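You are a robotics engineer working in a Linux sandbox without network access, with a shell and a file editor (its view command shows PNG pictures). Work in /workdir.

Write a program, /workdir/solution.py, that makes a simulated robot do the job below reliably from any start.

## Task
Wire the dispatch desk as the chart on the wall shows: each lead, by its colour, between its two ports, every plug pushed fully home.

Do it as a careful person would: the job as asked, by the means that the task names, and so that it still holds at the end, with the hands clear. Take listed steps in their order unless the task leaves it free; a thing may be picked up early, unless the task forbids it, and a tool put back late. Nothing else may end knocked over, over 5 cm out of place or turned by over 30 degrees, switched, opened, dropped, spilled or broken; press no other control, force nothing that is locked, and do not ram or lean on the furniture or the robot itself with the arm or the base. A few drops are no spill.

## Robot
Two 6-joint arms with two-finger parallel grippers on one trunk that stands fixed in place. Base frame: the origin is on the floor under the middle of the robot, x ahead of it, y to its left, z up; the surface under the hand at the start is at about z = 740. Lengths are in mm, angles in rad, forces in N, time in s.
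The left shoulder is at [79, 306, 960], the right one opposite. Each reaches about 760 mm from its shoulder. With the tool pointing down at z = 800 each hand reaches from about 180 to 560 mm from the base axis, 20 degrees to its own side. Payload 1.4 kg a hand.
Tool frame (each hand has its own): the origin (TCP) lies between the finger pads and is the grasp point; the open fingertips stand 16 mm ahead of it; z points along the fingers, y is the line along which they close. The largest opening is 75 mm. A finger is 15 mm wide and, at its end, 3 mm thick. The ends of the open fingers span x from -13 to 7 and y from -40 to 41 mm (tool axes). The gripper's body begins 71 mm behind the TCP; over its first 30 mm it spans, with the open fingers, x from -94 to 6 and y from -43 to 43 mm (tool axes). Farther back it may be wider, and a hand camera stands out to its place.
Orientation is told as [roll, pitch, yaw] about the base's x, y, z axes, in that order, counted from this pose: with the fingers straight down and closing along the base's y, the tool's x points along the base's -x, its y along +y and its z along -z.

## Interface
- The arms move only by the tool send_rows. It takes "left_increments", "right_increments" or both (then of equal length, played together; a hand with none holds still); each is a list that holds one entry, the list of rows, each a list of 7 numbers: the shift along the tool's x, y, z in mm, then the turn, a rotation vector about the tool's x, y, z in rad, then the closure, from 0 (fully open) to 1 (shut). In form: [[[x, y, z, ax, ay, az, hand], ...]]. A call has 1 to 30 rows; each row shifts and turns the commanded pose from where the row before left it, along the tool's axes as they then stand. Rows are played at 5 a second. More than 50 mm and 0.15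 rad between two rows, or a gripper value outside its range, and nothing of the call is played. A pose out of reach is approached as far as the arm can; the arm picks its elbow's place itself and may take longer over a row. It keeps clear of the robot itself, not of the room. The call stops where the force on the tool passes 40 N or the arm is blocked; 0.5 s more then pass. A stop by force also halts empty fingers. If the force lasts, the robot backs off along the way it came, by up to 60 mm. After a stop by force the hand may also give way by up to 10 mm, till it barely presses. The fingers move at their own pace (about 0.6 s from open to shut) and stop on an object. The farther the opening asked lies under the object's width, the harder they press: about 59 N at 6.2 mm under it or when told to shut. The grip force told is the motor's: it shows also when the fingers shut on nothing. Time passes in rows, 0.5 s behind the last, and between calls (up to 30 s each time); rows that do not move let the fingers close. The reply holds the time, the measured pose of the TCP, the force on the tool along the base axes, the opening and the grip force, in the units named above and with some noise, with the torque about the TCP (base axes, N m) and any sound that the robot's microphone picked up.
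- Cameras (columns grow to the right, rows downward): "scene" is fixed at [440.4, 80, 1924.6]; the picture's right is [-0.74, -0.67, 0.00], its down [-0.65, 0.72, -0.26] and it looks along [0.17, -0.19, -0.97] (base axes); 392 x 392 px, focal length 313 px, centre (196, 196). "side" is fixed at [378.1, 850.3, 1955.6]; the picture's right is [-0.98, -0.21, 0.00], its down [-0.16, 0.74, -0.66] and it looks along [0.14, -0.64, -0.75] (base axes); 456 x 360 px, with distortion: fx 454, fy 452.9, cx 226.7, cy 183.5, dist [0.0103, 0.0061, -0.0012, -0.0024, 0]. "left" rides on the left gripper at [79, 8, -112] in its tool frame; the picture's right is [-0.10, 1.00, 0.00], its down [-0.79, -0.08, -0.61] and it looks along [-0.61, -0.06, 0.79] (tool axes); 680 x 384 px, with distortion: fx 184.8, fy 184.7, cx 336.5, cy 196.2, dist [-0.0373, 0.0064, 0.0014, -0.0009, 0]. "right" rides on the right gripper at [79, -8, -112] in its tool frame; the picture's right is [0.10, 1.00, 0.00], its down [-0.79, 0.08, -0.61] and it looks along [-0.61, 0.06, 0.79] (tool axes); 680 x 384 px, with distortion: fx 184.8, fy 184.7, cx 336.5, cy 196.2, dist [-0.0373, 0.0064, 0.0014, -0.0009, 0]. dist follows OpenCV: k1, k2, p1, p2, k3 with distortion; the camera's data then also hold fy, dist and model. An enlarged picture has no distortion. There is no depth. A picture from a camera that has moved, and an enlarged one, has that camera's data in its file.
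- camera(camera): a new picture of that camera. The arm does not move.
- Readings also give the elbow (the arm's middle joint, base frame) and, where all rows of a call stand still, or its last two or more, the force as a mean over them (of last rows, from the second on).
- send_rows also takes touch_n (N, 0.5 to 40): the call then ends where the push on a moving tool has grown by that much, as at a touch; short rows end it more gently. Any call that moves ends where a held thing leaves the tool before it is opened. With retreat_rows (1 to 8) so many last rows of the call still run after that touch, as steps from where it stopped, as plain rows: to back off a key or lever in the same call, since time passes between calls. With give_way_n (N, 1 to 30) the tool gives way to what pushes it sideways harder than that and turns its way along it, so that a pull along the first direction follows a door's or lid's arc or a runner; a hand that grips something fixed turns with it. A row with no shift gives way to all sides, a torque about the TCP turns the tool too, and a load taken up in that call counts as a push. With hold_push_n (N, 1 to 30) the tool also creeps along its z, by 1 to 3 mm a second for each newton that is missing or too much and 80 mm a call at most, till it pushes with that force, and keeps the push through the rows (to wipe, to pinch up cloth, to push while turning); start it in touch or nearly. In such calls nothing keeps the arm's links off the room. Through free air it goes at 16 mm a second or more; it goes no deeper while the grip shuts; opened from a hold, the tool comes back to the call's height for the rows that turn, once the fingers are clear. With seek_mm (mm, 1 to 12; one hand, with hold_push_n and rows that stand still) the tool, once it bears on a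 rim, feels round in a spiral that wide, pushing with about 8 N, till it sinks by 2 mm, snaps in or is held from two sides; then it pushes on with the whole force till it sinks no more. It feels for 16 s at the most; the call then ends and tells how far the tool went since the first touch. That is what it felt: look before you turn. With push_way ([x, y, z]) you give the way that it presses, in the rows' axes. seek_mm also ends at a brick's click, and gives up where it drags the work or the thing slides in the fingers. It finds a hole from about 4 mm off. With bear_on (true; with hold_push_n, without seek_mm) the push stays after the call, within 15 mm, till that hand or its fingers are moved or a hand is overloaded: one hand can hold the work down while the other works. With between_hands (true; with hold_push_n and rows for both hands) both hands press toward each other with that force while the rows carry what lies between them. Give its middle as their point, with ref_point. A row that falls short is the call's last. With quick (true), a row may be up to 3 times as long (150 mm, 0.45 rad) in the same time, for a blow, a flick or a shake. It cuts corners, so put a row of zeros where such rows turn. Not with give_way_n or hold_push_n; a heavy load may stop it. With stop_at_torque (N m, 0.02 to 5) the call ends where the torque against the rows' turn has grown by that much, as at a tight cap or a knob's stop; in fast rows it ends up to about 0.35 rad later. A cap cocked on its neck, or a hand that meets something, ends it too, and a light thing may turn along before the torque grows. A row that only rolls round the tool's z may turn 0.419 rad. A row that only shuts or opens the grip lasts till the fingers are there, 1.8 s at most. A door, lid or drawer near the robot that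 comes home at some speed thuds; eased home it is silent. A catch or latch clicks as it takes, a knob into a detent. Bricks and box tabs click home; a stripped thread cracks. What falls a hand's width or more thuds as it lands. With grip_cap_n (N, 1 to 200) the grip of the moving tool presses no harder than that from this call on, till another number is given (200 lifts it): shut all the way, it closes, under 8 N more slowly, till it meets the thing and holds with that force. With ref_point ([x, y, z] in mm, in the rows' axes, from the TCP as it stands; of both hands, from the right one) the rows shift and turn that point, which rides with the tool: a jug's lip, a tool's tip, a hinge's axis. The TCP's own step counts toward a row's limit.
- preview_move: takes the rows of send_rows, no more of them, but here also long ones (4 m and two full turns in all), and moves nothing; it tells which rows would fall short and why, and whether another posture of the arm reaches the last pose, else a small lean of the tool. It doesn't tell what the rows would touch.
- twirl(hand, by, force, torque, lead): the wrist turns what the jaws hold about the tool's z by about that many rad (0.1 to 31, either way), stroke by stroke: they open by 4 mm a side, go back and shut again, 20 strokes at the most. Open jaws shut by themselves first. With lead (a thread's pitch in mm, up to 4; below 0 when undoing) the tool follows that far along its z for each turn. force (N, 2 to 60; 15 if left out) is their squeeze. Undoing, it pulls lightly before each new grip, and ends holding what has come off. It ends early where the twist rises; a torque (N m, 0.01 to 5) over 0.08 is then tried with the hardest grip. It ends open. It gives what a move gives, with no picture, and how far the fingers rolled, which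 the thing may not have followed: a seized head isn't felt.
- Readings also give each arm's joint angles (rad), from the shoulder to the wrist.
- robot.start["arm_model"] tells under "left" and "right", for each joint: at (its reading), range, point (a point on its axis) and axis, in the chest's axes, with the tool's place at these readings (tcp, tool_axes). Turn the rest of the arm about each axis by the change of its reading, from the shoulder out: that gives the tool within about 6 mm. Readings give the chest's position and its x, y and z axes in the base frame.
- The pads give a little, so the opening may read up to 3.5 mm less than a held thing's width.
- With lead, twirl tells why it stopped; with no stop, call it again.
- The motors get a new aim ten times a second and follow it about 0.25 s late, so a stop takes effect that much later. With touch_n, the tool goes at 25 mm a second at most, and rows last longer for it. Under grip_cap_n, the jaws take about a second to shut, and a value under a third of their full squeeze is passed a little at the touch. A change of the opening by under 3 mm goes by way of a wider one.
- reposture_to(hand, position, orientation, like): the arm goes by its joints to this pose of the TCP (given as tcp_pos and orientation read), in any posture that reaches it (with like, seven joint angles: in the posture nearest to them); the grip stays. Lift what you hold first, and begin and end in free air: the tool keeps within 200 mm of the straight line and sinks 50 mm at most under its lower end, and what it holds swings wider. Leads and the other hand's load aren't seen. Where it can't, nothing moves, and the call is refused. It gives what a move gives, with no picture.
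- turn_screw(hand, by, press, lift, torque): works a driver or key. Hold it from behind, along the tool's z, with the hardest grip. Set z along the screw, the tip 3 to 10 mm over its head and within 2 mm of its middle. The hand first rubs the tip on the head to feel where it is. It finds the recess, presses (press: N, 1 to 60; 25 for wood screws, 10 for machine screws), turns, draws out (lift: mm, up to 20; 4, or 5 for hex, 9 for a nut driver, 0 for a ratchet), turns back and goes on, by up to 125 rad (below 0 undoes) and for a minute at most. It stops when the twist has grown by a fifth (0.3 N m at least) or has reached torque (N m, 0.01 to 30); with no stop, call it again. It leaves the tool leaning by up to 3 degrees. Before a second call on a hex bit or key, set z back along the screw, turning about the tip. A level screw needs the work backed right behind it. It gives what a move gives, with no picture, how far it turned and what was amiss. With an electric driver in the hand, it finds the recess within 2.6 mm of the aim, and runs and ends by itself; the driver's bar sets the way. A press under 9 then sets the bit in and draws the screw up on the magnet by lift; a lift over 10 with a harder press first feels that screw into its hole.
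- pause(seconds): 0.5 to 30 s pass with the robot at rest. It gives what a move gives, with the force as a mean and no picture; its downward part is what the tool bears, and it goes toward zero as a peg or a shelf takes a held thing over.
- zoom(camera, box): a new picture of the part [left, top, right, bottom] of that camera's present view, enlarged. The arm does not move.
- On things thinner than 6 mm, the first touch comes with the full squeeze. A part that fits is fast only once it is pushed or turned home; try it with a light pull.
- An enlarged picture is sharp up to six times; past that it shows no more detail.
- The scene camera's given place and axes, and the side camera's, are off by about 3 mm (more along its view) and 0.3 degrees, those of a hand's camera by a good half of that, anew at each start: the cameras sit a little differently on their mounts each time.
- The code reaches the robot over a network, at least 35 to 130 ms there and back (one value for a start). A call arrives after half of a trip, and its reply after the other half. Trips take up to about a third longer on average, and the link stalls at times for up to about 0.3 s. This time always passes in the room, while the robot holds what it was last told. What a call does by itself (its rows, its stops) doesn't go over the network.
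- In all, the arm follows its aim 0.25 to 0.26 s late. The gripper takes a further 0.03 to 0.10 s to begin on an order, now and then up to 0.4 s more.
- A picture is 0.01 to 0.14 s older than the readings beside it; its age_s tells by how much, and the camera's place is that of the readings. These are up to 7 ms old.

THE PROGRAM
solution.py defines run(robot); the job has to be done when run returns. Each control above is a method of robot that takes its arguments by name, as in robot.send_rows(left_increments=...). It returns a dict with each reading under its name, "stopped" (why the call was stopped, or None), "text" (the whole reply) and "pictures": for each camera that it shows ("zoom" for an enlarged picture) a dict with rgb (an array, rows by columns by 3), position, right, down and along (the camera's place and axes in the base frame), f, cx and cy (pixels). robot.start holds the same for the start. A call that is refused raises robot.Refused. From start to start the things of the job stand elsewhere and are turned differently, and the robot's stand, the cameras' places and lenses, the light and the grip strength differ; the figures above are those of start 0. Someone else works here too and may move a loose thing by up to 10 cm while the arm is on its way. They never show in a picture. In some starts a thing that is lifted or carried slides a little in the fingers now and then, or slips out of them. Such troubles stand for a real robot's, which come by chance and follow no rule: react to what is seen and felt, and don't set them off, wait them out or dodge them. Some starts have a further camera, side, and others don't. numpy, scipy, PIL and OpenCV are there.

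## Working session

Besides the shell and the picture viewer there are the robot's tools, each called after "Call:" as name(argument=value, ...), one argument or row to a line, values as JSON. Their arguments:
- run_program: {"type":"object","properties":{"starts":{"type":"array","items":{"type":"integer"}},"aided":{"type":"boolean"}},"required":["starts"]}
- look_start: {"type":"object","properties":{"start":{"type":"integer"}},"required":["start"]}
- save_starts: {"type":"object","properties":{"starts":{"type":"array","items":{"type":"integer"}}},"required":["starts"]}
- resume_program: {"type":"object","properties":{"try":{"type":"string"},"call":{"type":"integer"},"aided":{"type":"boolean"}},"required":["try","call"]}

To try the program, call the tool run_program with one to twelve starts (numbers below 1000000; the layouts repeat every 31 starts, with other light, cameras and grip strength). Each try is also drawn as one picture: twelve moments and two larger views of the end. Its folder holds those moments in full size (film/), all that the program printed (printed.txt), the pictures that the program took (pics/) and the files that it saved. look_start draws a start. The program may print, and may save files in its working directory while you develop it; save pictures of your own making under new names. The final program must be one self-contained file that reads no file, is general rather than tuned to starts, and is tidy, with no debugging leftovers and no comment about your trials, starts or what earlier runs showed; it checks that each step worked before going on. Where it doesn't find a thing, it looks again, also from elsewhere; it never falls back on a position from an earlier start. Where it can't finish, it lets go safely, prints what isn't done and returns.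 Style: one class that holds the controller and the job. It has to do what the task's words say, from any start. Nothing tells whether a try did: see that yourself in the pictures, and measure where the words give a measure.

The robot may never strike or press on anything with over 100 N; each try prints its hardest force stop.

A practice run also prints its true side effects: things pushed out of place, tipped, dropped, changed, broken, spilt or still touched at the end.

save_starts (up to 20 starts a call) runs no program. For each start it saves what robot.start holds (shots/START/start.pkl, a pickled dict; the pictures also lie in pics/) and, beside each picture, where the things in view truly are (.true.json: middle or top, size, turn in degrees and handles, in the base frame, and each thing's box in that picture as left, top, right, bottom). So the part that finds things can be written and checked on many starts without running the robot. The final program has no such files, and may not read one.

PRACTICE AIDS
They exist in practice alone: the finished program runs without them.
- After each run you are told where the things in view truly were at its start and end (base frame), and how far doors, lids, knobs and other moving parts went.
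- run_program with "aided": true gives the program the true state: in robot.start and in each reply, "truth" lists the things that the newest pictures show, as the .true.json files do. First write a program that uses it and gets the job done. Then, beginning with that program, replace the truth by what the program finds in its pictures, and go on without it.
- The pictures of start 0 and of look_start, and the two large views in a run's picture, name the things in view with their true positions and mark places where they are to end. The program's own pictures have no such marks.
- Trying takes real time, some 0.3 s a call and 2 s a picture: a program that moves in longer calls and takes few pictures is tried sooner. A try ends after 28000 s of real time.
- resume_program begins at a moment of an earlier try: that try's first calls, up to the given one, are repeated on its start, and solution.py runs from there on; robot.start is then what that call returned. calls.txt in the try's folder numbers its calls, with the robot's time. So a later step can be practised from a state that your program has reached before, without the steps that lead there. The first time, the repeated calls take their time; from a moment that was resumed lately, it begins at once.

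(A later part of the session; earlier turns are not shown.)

```bash
cd /workdir && sed -n 1,380p src/n_job.py
```

```text
    # ---- finding the devices

    def look_at_front(self, hand, names, slant):
        """Measures the first of these fronts that the hand gets near, which also teaches the filter about the arm."""
        for name, yaw in product(names, (slant, slant / 2)):
            front = apply(self.device(name), (0, 0, DEVICES[name].level))
            tool = leaning(front + about("z", yaw) @ (-115, 0, 25), yaw, 48)
            if self.room(hand, tool) > 0.08 and clearance(apply(tool, hand_shape(75)), self.obstacles()) > 20:
                self.travel(hand, tool)
                picture = self.close_view(hand, front, 320)
                if name not in self.track(hand, picture):
                    self.discover(hand, picture, [name])
                return

    def find_devices(self):
        """Both hands scan the row of devices, and then look at it closely from three sides."""
        self.doubt, unseen = self.first_doubt.copy(), set(DEVICES)
        for across, hand in product((170, 300, 20, 430), self.hands):
            if unseen or across == 170:
                self.park()
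                hand.opening, hand.fingers_seen = 75.0, False
                self.travel(hand, leaning((350, across * hand.side, DESK + 165), 0, 38))
                unseen -= self.discover(hand, self.close_view(hand, apply(self.tool(hand), (-45, 0, 190)), 600), DEVICES)
        for hand in sorted(self.hands, key=lambda each: each.parked):
            row = sorted(self.known, key=lambda name: -hand.side * self.device(name)[1, 3])
            for names, slant in ((row[1:] + row, 45), (row, -45), (row[::-1], -50)):
                self.look_at_front(hand, names, slant * hand.side)
            self.park()
        self.calibrated, self.registered, self.failures = True, False, 0

    # ---- mapping the desk

    def shadows(self, camera, points):
        """The part of a grid of desk points that the obstacles hide from a camera."""
        hidden = np.zeros(points.shape[:2], np.uint8)
        for frame, low, high in self.obstacles():
            spots = cast(camera, apply(frame, corners(*zip(low, high)))) - points[0, 0]
            cv2.fillConvexPoly(hidden, cv2.convexHull(np.int32(spots[:, 1::-1].round())), 1)
        return hidden > 0

    def survey(self):
        """Maps the desk before the devices from above."""
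        self.park()
        fronts = np.array([self.device(name)[:2, 3] for name in self.known])
        points = desk_points(np.round(fronts.min(0) - (310, 230)), np.round(fronts.max(0) + (60, 200)))
        scene = self.robot.start["pictures"]["scene"]
        pixels, tiles = project(scene, apply(inverse(camera_pose(scene)), points)), []
        for own in np.array_split(np.arange(points.shape[1]), 3):
            wide = slice(max(own[0] - 35, 0), own[-1] + 35)
            first, last = pixels[:, wide].min((0, 1)), pixels[:, wide].max((0, 1))
            picture = self.enlarged("scene", (first + last) / 2, len(scene["rgb"]) / (last - first).max())
            tiles.append(Record(picture=picture, own=own, wide=wide))
        self.desk = Record(points=points, tiles=tiles)
        self.draw_map()
        if not self.registered:
            self.register()
            self.draw_map()

    def draw_map(self):
        """Marks the bare desk, its front edge, the part that is free of things and the leads on it."""
        desk, top = self.desk, np.zeros(self.desk.points.shape, np.float32)
        for tile in desk.tiles:
            desk.camera = tile.camera = shifted(camera_pose(tile.picture), (*self.state[self.scene], 0))
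            view = self.view("scene", tile.picture, tile.camera, "black")
            top[:, tile.own] = seen_at(view, view.balanced, desk.points[:, tile.own])
        hidden = self.shadows(desk.camera, desk.points)
        desk.tints = np.log(blur(top, 1.0) / DESK_COLOUR + 0.01)
        desk.bare = (np.ptp(desk.tints, axis=2) < 0.1) & (np.abs(desk.tints[..., 1] + 0.3) < 0.5)
        desk.edge = desk.points[np.argmax(desk.bare.mean(1) > 0.6), 0, 0]
        desk.front = np.median([self.device(name)[0, 3] for name in self.known])
        things = ndimage.maximum_filter(ndimage.uniform_filter(np.float32(desk.bare | hidden), 31) < 0.04, 35)
        desk.free = ~ndimage.maximum_filter(hidden, 7) & ~things & (desk.points[..., 0] >= desk.edge) & top.any(2)
        desk.leads = {colour: np.float32(likeness(top, colour) * desk.free) for colour in CHART}
        desk.plugs = {colour: ndimage.maximum_filter(blur(lead, 3.5) > 0.68, 7) & (lead > 0.5)
                      for colour, lead in desk.leads.items()}

    def register(self):
        """Ties the view from above to the hands' view, by the devices' fronts and the power box's sides."""
        def residual(state):
            moved = state - self.state
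            return np.array([(moved[self.devices[name][:2]] - moved[self.scene]) @ normal - offset
                             for name, normal, offset in edges]) / 3

        desk, edges = self.desk, []
        sides = [(name, self.device(name), 45, ~desk.bare, (inverse(self.device(name)) @ desk.camera)[0, 3] > 0)
                 for name in sorted(self.known)]
        if "power" in self.known:
            box, (_, width, height) = self.device("power"), DEVICES["power"].size
            lid = np.median(self.on_map(desk.tints, cast(desk.camera, apply(box, corners(35, range(-40, 41), height)))), 0)
            sides += [("power", box @ flat(35, way * (width / 2 - 4), -90 * way, 0), 10,
                       np.abs(desk.tints - lid).max(2) < 0.14, True) for way in (1, -1)]
        for name, frame, span, cover, at_top in sides:
            spots = apply(frame, corners(range(-45, 45), np.linspace(-span, span, 15), DEVICES[name].size[2] * at_top))
            profile = self.on_map(cover, cast(desk.camera, spots)).reshape(15, -1).mean(0)
            steps = np.convolve(profile, np.repeat([0.1, -0.1], 10), "valid")
            if steps.max() > 0.6:
                edges.append((name, frame[:2, 0], steps.argmax() - 35.5))
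        if edges:
            self.state, self.doubt, _ = self.revised([self.scene, *self.devices.values()], residual)
        self.registered = True

    def on_map(self, image, points):
        spots = np.atleast_2d(points)[None, :, :2] - self.desk.points[0, 0, :2]
        return sample(np.float32(image), spots[..., ::-1])[0]

    def distance_map(self, colour):
        """How far each place on the desk is from all but the lead of this colour."""
        others = sum(lead for name, lead in self.desk.leads.items() if name != colour)
        return ndimage.distance_transform_edt(self.desk.free & (blur(others, 1.0) < 0.4))

    def unseated(self, colour, camera, plugs):
        """Leaves out those of the plugs seen by a camera that are in a port."""
        seats = cast(camera, np.reshape([middle_of(self.port_pose(port)) for port in self.ports
                                         if port.filled and port.colour == colour], (-1, 3)))
        return [plug for plug in plugs if abs(heading(plug.pose)) > 40
                or (np.linalg.norm(seats - middle_of(plug.pose), axis=1) > 22).all()]

    def search_from_above(self, colour):
        """The loose plugs of a colour in the last survey's pictures."""
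        plugs = []
        for tile, kind in product(self.desk.tiles, {port.kind for port in self.open_ports(colour)}):
            plugs += find_lying(self.view("scene", tile.picture, tile.camera, colour), kind,
                                self.desk.points[:, tile.wide], self.desk.free[:, tile.wide])
        return self.unseated(colour, self.desk.camera, plugs)

    def search_by_hand(self, colour):
        """Looks over the desk with the hand cameras, for plugs that are hidden from above."""
        points, plugs = self.desk.points, []
        for hand in self.hands:
            hand.opening = 75.0
            for y in np.linspace(*points[0, [0, -1], 1], 9)[1::2]:
                if y * hand.side >= 0:
                    self.travel(hand, leaning((self.desk.front - 110, y, DESK + 190), 0, 8))
                    picture = self.close_view(hand, (self.desk.front - 120, y, DESK), 520)
                    self.track(hand, picture)
                    view = self.view(hand.name, picture, self.camera(hand), colour)
                    allowed = (points[..., 0] > self.desk.edge - 10) & ~self.shadows(view.camera, points)
                    for kind in {port.kind for port in self.open_ports(colour)}:
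                        plugs += self.unseated(colour, view.camera, find_lying(view, kind, points, allowed))
            self.park()
        return plugs

    # ---- planning

    def open_ports(self, colour):
        return [port for port in self.ports
                if port.colour == colour and not port.filled and port.device in self.known]

    def partner(self, port):
        return next(other for other in self.ports if other.colour == port.colour and other is not port)

    def lies_under(self, colour, other):
        """Whether a lead is seen in pieces that the other lead joins up."""
        def pieces(mask):
            return (np.bincount(ndimage.label(mask, np.ones((3, 3)))[0][own]) > 40).sum()

        own = self.desk.leads[colour] > 0.3
        cover = ndimage.maximum_filter(self.desk.leads[other] > 0.3, 5) & ndimage.maximum_filter(own, 25)
        return pieces(own | cover) < pieces(own)

    def harm(self, colour, other):
        """How much wiring a lead hinders a loose one: by lifting it, dragging over it or looping over its plugs."""
        own, others = (self.desk.leads[name] + 1e-6 for name in (colour, other))
        first, second = (self.port_pose(port)[:2, 3] for port in self.ports if port.colour == colour)
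        run = np.linspace(-1, 1, 41)[:, None]
        loop = (first + second + (first - second) * np.sin(run * np.pi / 2)) / 2 - (1 - run ** 2) * (140, 0)
        gap = self.on_map(ndimage.distance_transform_edt(blur(others, 3.5) < 0.65), loop).min()
        beyond = np.subtract(*(ndimage.center_of_mass(lead ** 2)[0] for lead in (others, own)))
        return 2 * self.lies_under(colour, other) + ramp(gap, 40, 10) + 0.5 * ramp(beyond, -20, 20)

    def next_lead(self):
        """A lead that is begun comes first, else the first in the order that does the least harm."""
        def cost(order):
            ports = self.open_ports(order[0])
            begun = len(ports) == 1 or any(port.plug_seen is not None for port in ports)
            return sum(harms[pair] for pair in combinations(order, 2)) - 5 * begun + 0.6 * self.setbacks[order[0]]

        loose = [colour for colour in CHART if self.open_ports(colour) and self.setbacks[colour] < 16]
        harms = {pair: self.harm(*pair) for pair in permutations(loose, 2)}
        return min(permutations(loose), key=cost)[0] if loose else None

    def assign(self, colour, plugs):
        """Pairs a lead's open ports with the plugs that are to go into them."""
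        def misfit(port, plug):
            place = middle_of(plug.pose)
            cost = 300 * (1 - plug.merit) + 0.00015 * min(abs(place[1] - self.port_pose(port)[1, 3]), 600) ** 2
            if port.plug_seen is not None:
                cost += 0.4 * min(np.linalg.norm(place - port.plug_seen) - 120, 0)
            return cost + 300 * (1 - plug.merit) * sum(same_plug(plug.pose, old.plug) for old in self.tried if old.phantom)

        options = [[(port, plug) for plug in plugs if plug.kind == port.kind] for port in self.open_ports(colour)]
        choices = [[pair] for pairs in options for pair in pairs]
        if len(options) == 2:
            choices += [[one, other] for one, other in product(*options)
                        if not same_plug(one[1].pose, other[1].pose)]
        return min([[]] + choices, key=lambda choice: sum(misfit(*pair) - 230 for pair in choice))

    def can_plug(self, hand, port, tool_on_plug, margin):
        """Whether a hand that holds a plug like this reaches the port and stays clear of the device."""
        home = self.port_pose(port) @ tool_on_plug
        before = self.port_pose(port) @ pose(None, (-60, 0, 25)) @ tool_on_plug
        shape = apply(home, hand_shape(16))
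        return (self.room(hand, home) > 0.1 + margin / 200 and self.room(hand, before) > 0.03 + margin / 200
                and clearance(shape, self.obstacles()) > margin and shape[:, 2].min() > DESK + 10)

    def can_grasp(self, hand, tool):
        """The joint room of a grasp, and how near the hand comes to things on its way down."""
        room = self.room(hand, tool)
        if room >= 0.06:
            room = min(room, self.room(hand, shifted(tool, UP * HOVER)))
        if room < 0.06:
            return room, -99.0
        shape = apply(tool, hand_shape(28))
        return room, clearance(np.vstack([shape + UP * rise for rise in range(0, 80, 10)]), self.obstacles())

    def clutter(self, colour, kind, plug, at):
        """How much else lies where the fingers would grip a plug; a cable close along it counts 1, a plug more."""
        half = PLUGS[kind].width / 2
        spots = corners(np.arange(-8, 9) - at, np.arange(-half - 9, half + 9.1), 0)
        beside, spots = np.abs(spots[:, 1]) - half, apply(plug, spots)
        cables = sum(self.on_map(lead, spots) * (name != colour or np.sign(beside - 4))
                     for name, lead in self.desk.leads.items())
        plugs = sum(self.on_map(thick, spots) for name, thick in self.desk.plugs.items() if name != colour)
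        weights = ramp(beside, 9, 4) * (beside > -2) / 65
        return min(2.0, ramp(cables, 0.3, 0.8) @ weights) + 8 * plugs @ weights

    def best_grasp(self, port, plug):
        """The best way to take a plug: fit for plugging if that can be had, else for laying it aside."""
        level = lying(plug.kind, middle_of(plug.pose), heading(plug.pose))
        clutter = {at: self.clutter(port.colour, plug.kind, level, at) for at in (GRIP_AT, 23, 14, 7)}
        tried = [old for old in self.tried if old.port.colour == port.colour and same_plug(level, old.plug)]
        options = []
        for hand, lean, yaw, at, tilt in product(self.hands, (LEAN, LEAN + 6, 20, 0, -20), (0, 180), clutter,
                                                 (0, 14, -14)):
            on_plug = grasp_on(PLUGS[plug.kind].height, yaw, lean, at)
            tool = level @ pose(about("x", tilt)) @ on_plug
            room, space = self.can_grasp(hand, tool)
            if space < 0:
                continue
            crowded = clutter[at] >= 0.25
            direct = (lean >= LEAN and yaw == 0 and at >= GRIP_AT and not (crowded and plug.kind == "barrel")
                      and self.can_plug(hand, port, on_plug, 7.0))
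            way = (hand.name, lean, yaw, at, tilt)
            cost = (abs(at - GRIP_AT) * 4 + lean - LEAN + 150 * clutter[at] + 6 * abs(tilt) if direct else
                    110 + abs(at - 14) + abs(lean - 10) / 2 + yaw / 3 + 60 * clutter[at] + 3 * abs(tilt))
            cost += 300 * max(0, 0.18 - room) + 10 * max(0, 14 - space)
            cost += sum(12 * sum(new == before for new, before in zip(way, old.way)) for old in tried)
            options.append(Record(hand=hand, port=port, way=way, plug=level, tool=tool, cost=cost, phantom=False,
                                  gap=6.0 if clutter[at] > 0.03 else 10.0, crowded=crowded))
        return min(options, key=lambda grasp: grasp.cost, default=None)

    def next_grasp(self, pairs):
        """Chooses among a lead's plugs; the end that pulls the other after it is the better."""
        grasps = [grasp for grasp in (self.best_grasp(*pair) for pair in pairs) if grasp and grasp.cost < 400]
        return min(grasps, default=None, key=lambda grasp: grasp.cost - sum(
            np.linalg.norm(middle_of(plug.pose) - self.port_pose(grasp.port)[:3, 3])
            for port, plug in pairs if port is not grasp.port))

    def resting_place(self, hand, port):
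        """Where to lay the held plug so that a hand can take it for plugging.

        A plug that is held on its side is set on an edge, from where it falls flat.
        """
        on_plug, here = inverse(self.held(hand)), hand.plug.taken_from
        wanted = grasp_on(PLUGS[port.kind].height, 0, LEAN, GRIP_AT)
        takers = [taker for taker in self.hands if self.room(taker, self.port_pose(port) @ wanted) > 0.12]
        before = apply(self.port_pose(port), (-130, 0, 0))[:2]
        anchor = apply(self.port_pose(self.partner(port)), (-TAIL - 30, 0, 0))[:2]
        spots = corners(np.arange(self.desk.edge + 90, self.desk.front - 75, 11),
                        self.desk.points[0, 80:-80:17, 1], 0)[:, :2]
        moves = spots - middle_of(here)[:2]
        costs = (0.4 * np.linalg.norm(moves, axis=1) + 0.4 * np.maximum(0, -moves @ here[:2, 0])
                 + 0.35 * np.linalg.norm(spots - before, axis=1)
                 + 4 * np.maximum(0, 32 - self.on_map(self.distance_map(port.colour), spots)))
        if self.partner(port).filled:
            slack = max(np.linalg.norm(place - anchor) for place in (middle_of(here)[:2], before))
            costs += 8 * np.maximum(0, np.linalg.norm(spots - anchor, axis=1) - max(slack - 30, 150))
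        options = []
        for index, yaw, roll in product(np.argsort(costs)[:180:3], range(-120, 121, 20),
                                        (38, -38) if hand.plug.on_side else (0,)):
            spot = lying(port.kind, spots[index], yaw, 0, 90 + np.sign(roll) * 90 - roll if roll else 0)
            room, space = self.can_grasp(hand, spot @ on_plug)
            if space < 14:
                continue
            ease = max([self.room(taker, spot @ pose(about("x", roll - 180 * (roll > 0))) @ wanted)
                        for taker in takers], default=0)
            level = lying(port.kind, spots[index], yaw)
            ease -= max(0, 18 - clearance(apply(level @ wanted, hand_shape(28)), self.obstacles())) / 30
            untwists = roll * (level[:2, 1] @ (anchor - spots[index])) * (-1) ** (port.rolls // 2) <= 0
            options.append((costs[index] + 0.5 * abs(wrap(yaw - heading(here))) + 0.1 * abs(yaw)
                            + 400 * max(0, 0.4 - ease) + 200 * max(0, 0.15 - room) + 150 * (not untwists)
                            + 150 * self.clutter(port.colour, port.kind, level, GRIP_AT), spot))
        return min(options, key=lambda option: option[0], default=(0, here))[1]

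    # ---- taking a plug and laying it down

    def look_at_lying(self, hand, colour, kinds, guess):
        """The plug that a hand sees near a guess; one that points the other way has to fit clearly better."""
        view = self.view(hand.name, self.close_view(hand, middle_of(guess), 150), self.camera(hand), colour)
        best = None
        for yaws, handicap in ((range(-24, 25, 6), 0.0), ((170, 180, 190), 0.12)):
            fits = [fit_lying(view, kind, [lying(kind, middle_of(guess), heading(guess) + yaw) for yaw in yaws],
                              grid((26, 1.3), (26, 1.3), (0, 1))) for kind in kinds]
            if max(fit.merit for fit in fits) < 0.96:
                fits = [fit_tilted(view, fit) for fit in fits]
            fit = max(fits, key=lambda each: each.merit)
            if not best or fit.merit > best.merit + handicap:
                best = fit
            if best.merit > 0.85:
                break
        return best

    def line_up(self, grasp, kinds):
        """Looks at a plug from just above its grasp, twice if it lies off; returns it and how to grip it."""
        hand, colour, tool, guess = grasp.hand, grasp.port.colour, grasp.tool, grasp.plug
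        hand.opening = 40.0
        for lowest in (80.0, 0.0):
            self.travel(hand, shifted(tool, UP * HOVER), lowest)
            if not hand.fingers_seen:
                self.look_at_fingers(hand)
            plug = self.look_at_lying(hand, colour, kinds, guess)
            (direction, pitch, roll), (_, lean, yaw, at, tilt) = attitude(plug.pose), grasp.way
            if plug.merit < 0.6 or abs(wrap(direction - heading(guess))) > 90:
                grasp.phantom = True
                raise RuntimeError(f"the {colour} plug does not lie as it was seen")
            plug.across, plug.height = PLUGS[plug.kind].width, PLUGS[plug.kind].height
            if abs(roll) > 55:
                plug.across, plug.height, roll = plug.height, plug.across, roll - np.sign(roll) * 90
            if abs(roll) > 14:
                tilt = np.clip(roll - np.sign(roll) * 10, -30, 30)
            on_plug = grasp_on(plug.height - 2 * HIGH_GRIP * grasp.crowded, yaw, lean, at)
            tool, guess = turned(middle_of(plug.pose), direction, np.clip(pitch - 5, 0, 15), tilt) @ on_plug, plug.pose
            if self.room(hand, tool) < 0.01:
                raise RuntimeError(f"the {colour} plug lies out of the wrist's reach")
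            if np.linalg.norm(twist_between(self.tool(hand), shifted(tool, UP * HOVER)) / spread(14, 12)) < 1:
                break
        return plug, on_plug, tool, plug.across + grasp.gap + abs(roll - tilt) / 6

    def descend(self, hand, tool, lowest=-14.0):
        """Lowers the tool through a pose until it bears lightly on something; returns how far above it ends."""
        rise = self.tool(hand)[2, 3] - tool[2, 3]
        for _ in range(16):
            self.steer(hand, shifted(tool, UP * max(min(rise - 3.5, 0.55 * rise), lowest)), max(3.0, rise / 5))
            before, rise = rise, self.tool(hand)[2, 3] - tool[2, 3]
            bearing = self.readings[f"{hand.name}_wrist_force"][2]
            if bearing > (2.8 if before - rise < 1.7 else 5.0):
                self.command(hand, self.read_angles(hand) + self.tension(hand) * 2 / bearing)
                break
            if rise < lowest + 0.9:
                break
        return rise

    def reach_down(self, hand, tool, opening, level=DESK):
        """Sets the fingertips on what lies at this level, the tool having this pose as seen from above."""
        hand.opening = opening
        tool = shifted(tool, UP * (level - apply(tool, hand_shape(round(opening)))[:, 2].min()))
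        rise = self.descend(hand, tool)
        if rise > 8.5:
            raise RuntimeError("something lies under the fingers")
        return shifted(tool, UP * rise)

    def close_on(self, hand, expected):
        """Grips a plug; where more is caught, the fingers slide down close along it and grip again."""
        width = self.grip(hand, 0.0)
        if width > expected - 0.4:
            self.grip(hand, width + 7)
            tool = self.tool(hand)
            self.command(hand, self.angles_for(hand, shifted(tool, UP * 8)))
            self.grip(hand, expected + 2.5)
            self.command(hand, self.angles_for(hand, shifted(tool, -UP * 3)), 4.0)
            width = self.grip(hand, 0.0)
        return width + PAD_GIVE

    def take(self, grasp):
        """Grips a plug and lifts it; returns the port that this plug turns out to be for.

        Where it lies crowded, the fingers feel for its top and grip it above the cables beside it.
        """
        hand, colour = grasp.hand, grasp.port.colour
```

```bash
cd /workdir && sed -n 380,740p src/n_job.py
```

```text
        hand, colour = grasp.hand, grasp.port.colour
        ports = {port.kind: port for port in self.open_ports(colour) + [grasp.port]}
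        plug, on_plug, tool, opening = self.line_up(grasp, ports)
        if grasp.crowded:
            on_top = self.reach_down(hand, tool, 2.0, DESK + plug.height)
            self.command(hand, self.angles_for(hand, shifted(on_top, UP * 8)))
            self.grip(hand, opening)
            self.descend(hand, shifted(on_top, UP * (HIGH_GRIP - plug.height)), 0.0)
        else:
            self.reach_down(hand, tool, opening)
        width = self.close_on(hand, plug.across)
        if not 8.5 < width < 21:
            raise RuntimeError(f"the fingers did not close on the {colour} plug")
        misfit, kind, on_side = min((abs(size - width) + 0.5 * (kind != plug.kind), kind, on_side) for kind in ports
                                    for on_side, size in enumerate((PLUGS[kind].width, PLUGS[kind].height)))
        if misfit > 1.4:
            kind, on_side = plug.kind, plug.across < plug.height
        gripped = self.tool(hand) @ inverse(on_plug) @ pose(about("x", 90 * on_side))
        gripped[2, 3] += np.clip((middle_of(plug.pose) - middle_of(gripped))[2] / 2, -2, 1)
        hand.plug = Record(colour=colour, kind=kind, on_side=on_side, least_opening=7.0, taken_from=gripped,
                           square=misfit <= 1.4 and not on_side and not (grasp.crowded and kind == "barrel"),
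                           in_camera=inverse(self.camera(hand)) @ gripped)
        self.command(hand, self.angles_for(hand, shifted(self.tool(hand), UP * HOVER)), 12.0)
        self.check_hold(hand)
        return ports[kind]

    def measure_hold(self, hand, picture=None, least=0.6):
        """Fits the plug between the fingers, and keeps that fit if it scores well enough."""
        plug, prior = hand.plug, self.camera(hand) @ hand.plug.in_camera
        picture = picture or self.close_view(hand, middle_of(prior), 75)
        fit = fit_held(self.view(hand.name, picture, self.camera(hand), plug.colour), plug.kind, prior)
        if fit.score > least:
            plug.in_camera = inverse(self.camera(hand)) @ fit.pose
        return fit.score

    def let_go(self, hand):
        """Opens the fingers a little and draws them back."""
        hand.plug = None
        self.grip(hand, np.clip(self.readings[f"{hand.name}_opening"] + 12, 20.0, 40.0))
        drawn = self.tool(hand) @ pose(None, (0, 0, -24))
        back, up = (self.angles_for(hand, tool) for tool in (drawn, shifted(drawn, UP * 22)))
        self.play(hand, self.ramp_to(hand, joint_angles(hand.arm, hand.aim), back, 9.0)
                  + self.ramp_to(hand, back, up, 12.0))

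    def lay_down(self, hand, port):
        spot = self.resting_place(hand, port)
        tool = spot @ inverse(self.held(hand))
        port.rolls += hand.plug.on_side
        self.travel(hand, shifted(tool, UP * 20))
        self.descend(hand, tool)
        self.let_go(hand)
        port.plug_seen = middle_of(spot)

    def overhang(self, colour):
        """Where a lead's cable runs over the desk's front edge, if it does."""
        spots = find_cable(self.desk.leads[colour], self.desk.points)[0]
        inward = spots[:, 0] - self.desk.edge
        for spot in spots[inward < 11]:
            if (np.linalg.norm(spots[inward > 22] - spot, axis=1) < 45).any():
                return spot
        return None

    def cable_grasp(self, colour, end):
        """A hand, a pose of its tool and a place for gripping a lead's cable near its loose end."""
        spots, directions = find_cable(self.desk.leads[colour], self.desk.points)
        costs = (np.abs(np.linalg.norm(spots - end, axis=1) - 45 - 12 * (self.setbacks[colour] % 3))
                 + 8 * np.maximum(0, 16 - self.on_map(self.distance_map(colour), spots)))
        seats = [self.port_pose(port)[:3, 3] for port in self.ports if port.filled and port.colour == colour]
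        for index in np.argsort(costs)[::6]:
            if all(np.linalg.norm(spots[index] - seat) > 120 for seat in seats):
                for lean, hand, yaw in product((0, 20, -20), self.hands, (0, 180)):
                    tool = flat(*spots[index, :2], directions[index] + yaw) @ grasp_on(0, 0, lean, 0)
                    room, space = self.can_grasp(hand, tool)
                    if room > 0.2 and space > 12:
                        return hand, tool, spots[index]
        raise RuntimeError(f"the {colour} lead is out of reach")

    def tug_goal(self, hand, tool, spot, end, port):
        """Where to take a gripped cable so that its loose end trails into the open."""
        goals = corners(self.desk.front - np.arange(90, 180, 20), spot[1] + np.arange(-180, 181, 20), spot[2])
        trail, lengths = np.linalg.norm(end - spot), np.linalg.norm(end - goals, axis=1) + 1
        ends = goals + (end - goals) * (trail / lengths)[:, None]
        costs = (np.abs(lengths - trail - (200 if end[0] < self.desk.edge + 11 else 70))
                 + 3 * np.maximum(0, 35 - self.on_map(self.distance_map(port.colour), ends)))
        if self.partner(port).filled:
            anchor = apply(self.port_pose(self.partner(port)), (-TAIL - 10, 0, 0))
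            costs += 8 * np.maximum(0, np.linalg.norm(goals - anchor, axis=1) - 0.92 * np.linalg.norm(spot - anchor))
        for goal in goals[np.argsort(costs)]:
            if self.can_grasp(hand, shifted(tool, goal - spot))[1] > 12:
                return shifted(tool, goal - spot)
        return tool

    def tug(self, colour, end):
        """Draws a lead by its cable into the open, when the plug at this end cannot be seen or taken."""
        hand, tool, spot = self.cable_grasp(colour, end)
        hand.opening = 40.0
        self.travel(hand, shifted(tool, UP * HOVER))
        view = self.view(hand.name, self.close_view(hand, spot, 150), self.camera(hand), colour)
        points = desk_points(spot - 35, spot + 35) - UP * 3.5
        seen = find_cable(seen_at(view, view.like, points), points)[0] - spot
        if len(seen) == 0:
            raise RuntimeError(f"the {colour} cable does not lie where it was seen")
        tool = shifted(tool, seen[np.linalg.norm(seen, axis=1).argmin()] * (1, 1, 0))
        goal = self.tug_goal(hand, tool, spot, end, self.open_ports(colour)[0])
        self.reach_down(hand, tool, 15.0)
        self.grip(hand, 0.0)
        self.travel(hand, shifted(goal, UP * 12), 100.0)
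        self.let_go(hand)
        for port in self.open_ports(colour):
            port.plug_seen = None

    # ---- plugging

    def tip(self, hand, port):
        """Where the held plug's tip is: how deep in the port, and how far left of it and above it."""
        return apply(inverse(self.port_pose(port)) @ self.tool(hand) @ self.held(hand),
                     (PLUGS[port.kind].tip[0], 0, 0))

    def tool_at(self, hand, port, tip):
        """The tool's pose that holds the plug square to its port, with the tip at this place."""
        return (self.port_pose(port) @ pose(None, np.subtract(tip, (PLUGS[port.kind].tip[0], 0, 0)))
                @ inverse(self.held(hand)))

    def line_of_sight(self, hand):
        """The way from the camera to the held plug's tip, in the plug's axes, per mm of depth."""
        way = (PLUGS[hand.plug.kind].tip[0], 0, 0) - inverse(hand.plug.in_camera)[:3, 3]
        return way / way[0]

    def look_at_port(self, hand, port, width, fresh=None):
        """Measures the port's front; returns the picture."""
        picture = self.close_view(hand, apply(self.port_pose(port), (0, 0.2 * port.across, -8)), width)
        if port.device not in self.track(hand, picture, fresh) and not fresh:
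            self.loosen(self.devices[port.device], (12, 12, 6))
            if port.device not in self.track(hand, picture):
                return None
        return picture

    def bring(self, hand, port, lowest):
        """Carries the plug to a little before its port, stopping beside it to measure the front."""
        side = np.sign(apply(inverse(self.port_pose(port)), self.port_pose(self.partner(port))[:3, 3])[1])
        self.loosen(self.devices[port.device], (1, 1, 0.5))
        for tip in ((-48, 32 * side, 22), (-48, -32 * side, 36)):
            self.travel(hand, self.tool_at(hand, port, tip), lowest)
            if self.look_at_port(hand, port, 240):
                self.steer(hand, self.tool_at(hand, port, (-28, 0, 11)), 12.0)
                return
        self.calibrated = False
        raise RuntimeError(f"the {port.device} is not where it was")

    def aim(self, hand, port, offset):
        """Moves the tip up to the mouth of the port, and comes up anew until a picture shows it there.

        It goes along the camera's line of sight, so that an error in the plug's distance does no harm,
        and slowly, so that the play of the joints is taken up the same way each time.
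        """
        def miss():
            tip = self.tip(hand, port)
            return np.abs(tip - offset - tip[0] * self.line_of_sight(hand)).max()

        for again in range(4):
            for depth in (-15, -8, -5.5, -4.5, -4, -3.7, -3.5) if again else (-17, -10, -7):
                self.steer(hand, self.tool_at(hand, port, offset + depth * self.line_of_sight(hand)), 4.0)
                if depth > -6 and miss() < 0.5:
                    break
            picture = self.look_at_port(hand, port, 140, port.device)
            if not again:
                self.measure_hold(hand, picture, 1.15)
            if miss() < 0.8 + 0.15 * again:
                return

    def feed(self, hand, port, offset):
        """Goes on until the tip meets resistance."""
        tension, sight = self.tension(hand), self.line_of_sight(hand)
        for depth in (-1, 2, 5, 8, 11, 14)[int(self.tip(hand, port)[0] > -5):]:
            tip = offset + np.r_[depth, min(depth, 3) * sight[1:]]
            self.command(hand, self.angles_for(hand, self.tool_at(hand, port, tip)) + tension, 3.0)
            if self.tip(hand, port)[0] < depth - 2.5:
                break

    def press(self, hand, port, push, down=0.0):
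        """Winds up the soft joints so that the tip pushes into the port and down, the plug staying square."""
        tool = self.tool_at(hand, port, self.tip(hand, port))
        force = self.port_pose(port)[:3, :3] @ (push, 0, -down)
        point = apply(self.held(hand), (PLUGS[port.kind].tip[0] - 2, 0, 0))
        angles = (self.angles_for(hand, tool)
                  + joint_torques(hand.arm, joint_angles(hand.arm, tool), force, point) / STIFFNESS)
        played = self.play(hand, self.ramp_to(hand, joint_angles(hand.arm, hand.aim), angles, 40.0))
        self.check_hold(hand)
        return played

    def push_home(self, hand, port):
        """Pushes ever harder, and also down so that the device stays put; returns whether it snapped."""
        self.heard.discard("snap")
        first = self.tip(hand, port)
        for push in (5, 8, 11, 13, 15, 17, 19, 21):
            played = self.press(hand, port, push, 1.1 * (push - 5))
            moved = self.tip(hand, port) - first
            depth = moved[0] - FLEX * (push - 3)
            if ("snap" in self.heard or not played or abs(moved[1]) > 5 or moved[2] < -5
                    or depth > PLUGS[port.kind].tip[0] + 2 or (push >= 13 and depth < 0.7)):
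                break
        self.press(hand, port, 0.0)
        self.loosen(self.devices[port.device], (2, 1.5, 1))
        return "snap" in self.heard

    def back_out(self, hand, port):
        """Pulls lightly; returns whether the plug came free, which one that is home does not."""
        first = self.tip(hand, port)[0]
        for pull in (2.0, 3.5, 5.0, 6.5, 8.0):
            self.press(hand, port, -pull, -0.7 * pull)
            if self.tip(hand, port)[0] + FLEX * pull < first - 4:
                self.command(hand, self.angles_for(hand, self.tool_at(hand, port, (-30, 0, 10))), 15.0)
                return True
        self.press(hand, port, 0.0)
        return False

    def plug_in(self, hand, port):
        for again in range(3):
            if again:
                self.measure_hold(hand, None, 0.9)
            offset = AIMS[port.misses % len(AIMS)]
            self.bring(hand, port, 0 if again else 75 if self.partner(port).filled or port.colour in SHORT_LEADS else 110)
            self.aim(hand, port, offset)
            if not self.can_plug(hand, port, inverse(self.held(hand)), -3.0):
                break
            self.feed(hand, port, offset)
            if self.push_home(hand, port) or not self.back_out(hand, port):
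                port.filled, port.plug_seen, self.failures = True, None, 0
                self.let_go(hand)
                return
            port.misses += 1
            self.failures += 1
        raise RuntimeError(f"the {port.colour} plug did not go into the {port.device}")

    # ---- checking the plugs that are in

    def shows_plug(self, port):
        """Whether the last survey shows the lead's colour before this port."""
        spots = apply(self.port_pose(port), corners(range(-28, -13, 2), (-3, 0, 3), 3)
                      + grid((0, 1), (14, 2), (0, 1))[:, None])
        views = [self.view("scene", tile.picture, tile.camera, port.colour) for tile in self.desk.tiles]
        return max(seen_at(view, view.like, spots).mean(1).max() for view in views) > 0.6

    def inspect(self, port):
        """Looks closely at a plug that may have come loose, and pushes it home again if it still hangs in."""
        on_plug = grasp_on(PLUGS[port.kind].height, 0, LEAN, GRIP_AT)
        hand = max(self.hands, key=lambda each: self.room(each, self.port_pose(port) @ on_plug))
        if not all(other.parked for other in self.hands if other is not hand):
            self.park()
        hand.opening, port.inspected = 40.0, True
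        self.travel(hand, self.port_pose(port) @ pose(None, (-25, 0, 75)) @ on_plug)
        picture = self.look_at_port(hand, port, 200)
        if not picture:
            self.calibrated = False
            raise RuntimeError(f"the {port.device} is not where it was")
        home = self.port_pose(port)
        score, plug = search_plug(self.view(hand.name, picture, self.camera(hand), port.colour), port.kind,
                                  [home @ pose(None, (-5, 0, 0))], grid((7, 0.5), (2, 0.5), (0, 1)) @ home[:3, :3].T)[0]
        if score < 0.2:
            port.filled = False
        elif (inverse(home) @ plug)[0, 3] < -2.5:
            hand.opening = PLUGS[port.kind].width + 12
            for shift in ((-10, 0, 25), (-3, 0, 8), (0, 0, 0)):
                self.steer(hand, plug @ pose(None, shift) @ on_plug, 15.0)
            self.grip(hand, 0.0)
            hand.plug = Record(colour=port.colour, kind=port.kind, least_opening=7.0,
                               in_camera=inverse(on_plug @ self.camera_on_tool(hand)))
            port.filled = self.push_home(hand, port) or not self.back_out(hand, port)
            self.let_go(hand)

    def check_plugs(self):
        """Inspects the plugs that are in doubt; returns whether there were any."""
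        if "pop" in self.heard:
            self.heard.discard("pop")
            self.in_doubt = [port for port in self.ports if port.filled]
        self.in_doubt = self.in_doubt or [port for port in self.ports
                                          if port.filled and not port.inspected and not self.shows_plug(port)]
        any_in_doubt = bool(self.in_doubt)
        self.in_doubt.sort(key=lambda port: self.port_pose(port)[1, 3])
        while self.in_doubt:
            self.inspect(self.in_doubt.pop())
        return any_in_doubt

    # ---- the job

    def handle(self, grasp):
        """Takes one plug, and plugs it in or lays it where it can be taken for that."""
        hand = grasp.hand
        self.tried.append(grasp)
        port = self.take(grasp)
        try:
            if hand.plug.square and self.can_plug(hand, port, inverse(self.held(hand)), 0.0):
                self.measure_hold(hand)
                if self.can_plug(hand, port, inverse(self.held(hand)), 1.0):
                    self.plug_in(hand, port)
        finally:
            if hand.plug:
                self.lay_down(hand, port)

    def work_on(self, colour):
        """Brings a lead one step on: takes one of its plugs, or else tugs it to where that can be done."""
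        self.setbacks[colour] += 1
        for search in (self.search_from_above, self.search_by_hand):
            pairs = self.assign(colour, search(colour))
            ends = [middle_of(plug.pose) for _, plug in pairs if plug.merit > 0.75]
            hanging = self.overhang(colour) if len(ends) < len(self.open_ports(colour)) else None
            if hanging is not None and not (ends and self.setbacks[colour] % 3 == 0):
                return self.tug(colour, hanging)
            grasp = self.next_grasp(pairs)
            if grasp:
                return self.handle(grasp)
            if ends:
                return self.tug(colour, ends[self.setbacks[colour] % len(ends)])
        spots = find_cable(self.desk.leads[colour], self.desk.points)[0]
        if len(spots) == 0:
            raise RuntimeError(f"the {colour} lead is nowhere on the desk")
        return self.tug(colour, spots[len(spots) * (self.setbacks[colour] % 4) // 4])

    def step(self):
        """Looks at the desk and does the next thing; returns whether there was anything to do."""
        if not self.calibrated or self.failures >= 4:
            self.find_devices()
        if not self.known:
            return False
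        self.survey()
        if self.check_plugs():
            return True
        colour = self.next_lead()
        if colour:
            self.work_on(colour)
        return bool(colour)

    def attempt(self, action, *arguments):
        """Returns what an action returns, or None after telling why it did not work out."""
        try:
            return action(*arguments)
        except (RuntimeError, self.robot.Refused) as setback:
            print(f"Setback: {setback}.")
            self.failures += 1
            return None

    def run(self):
        for _ in range(80):
            busy = self.attempt(self.step)
            if busy is None:
                for hand in self.hands:
                    if not hand.parked:
                        self.attempt(self.let_go, hand)
            elif not busy:
                break
        self.attempt(self.park)
        for port in self.ports:
            if not port.filled:
                print(f"Not done: the {port.colour} lead is not in the {port.device}'s {port.label} port.")
```

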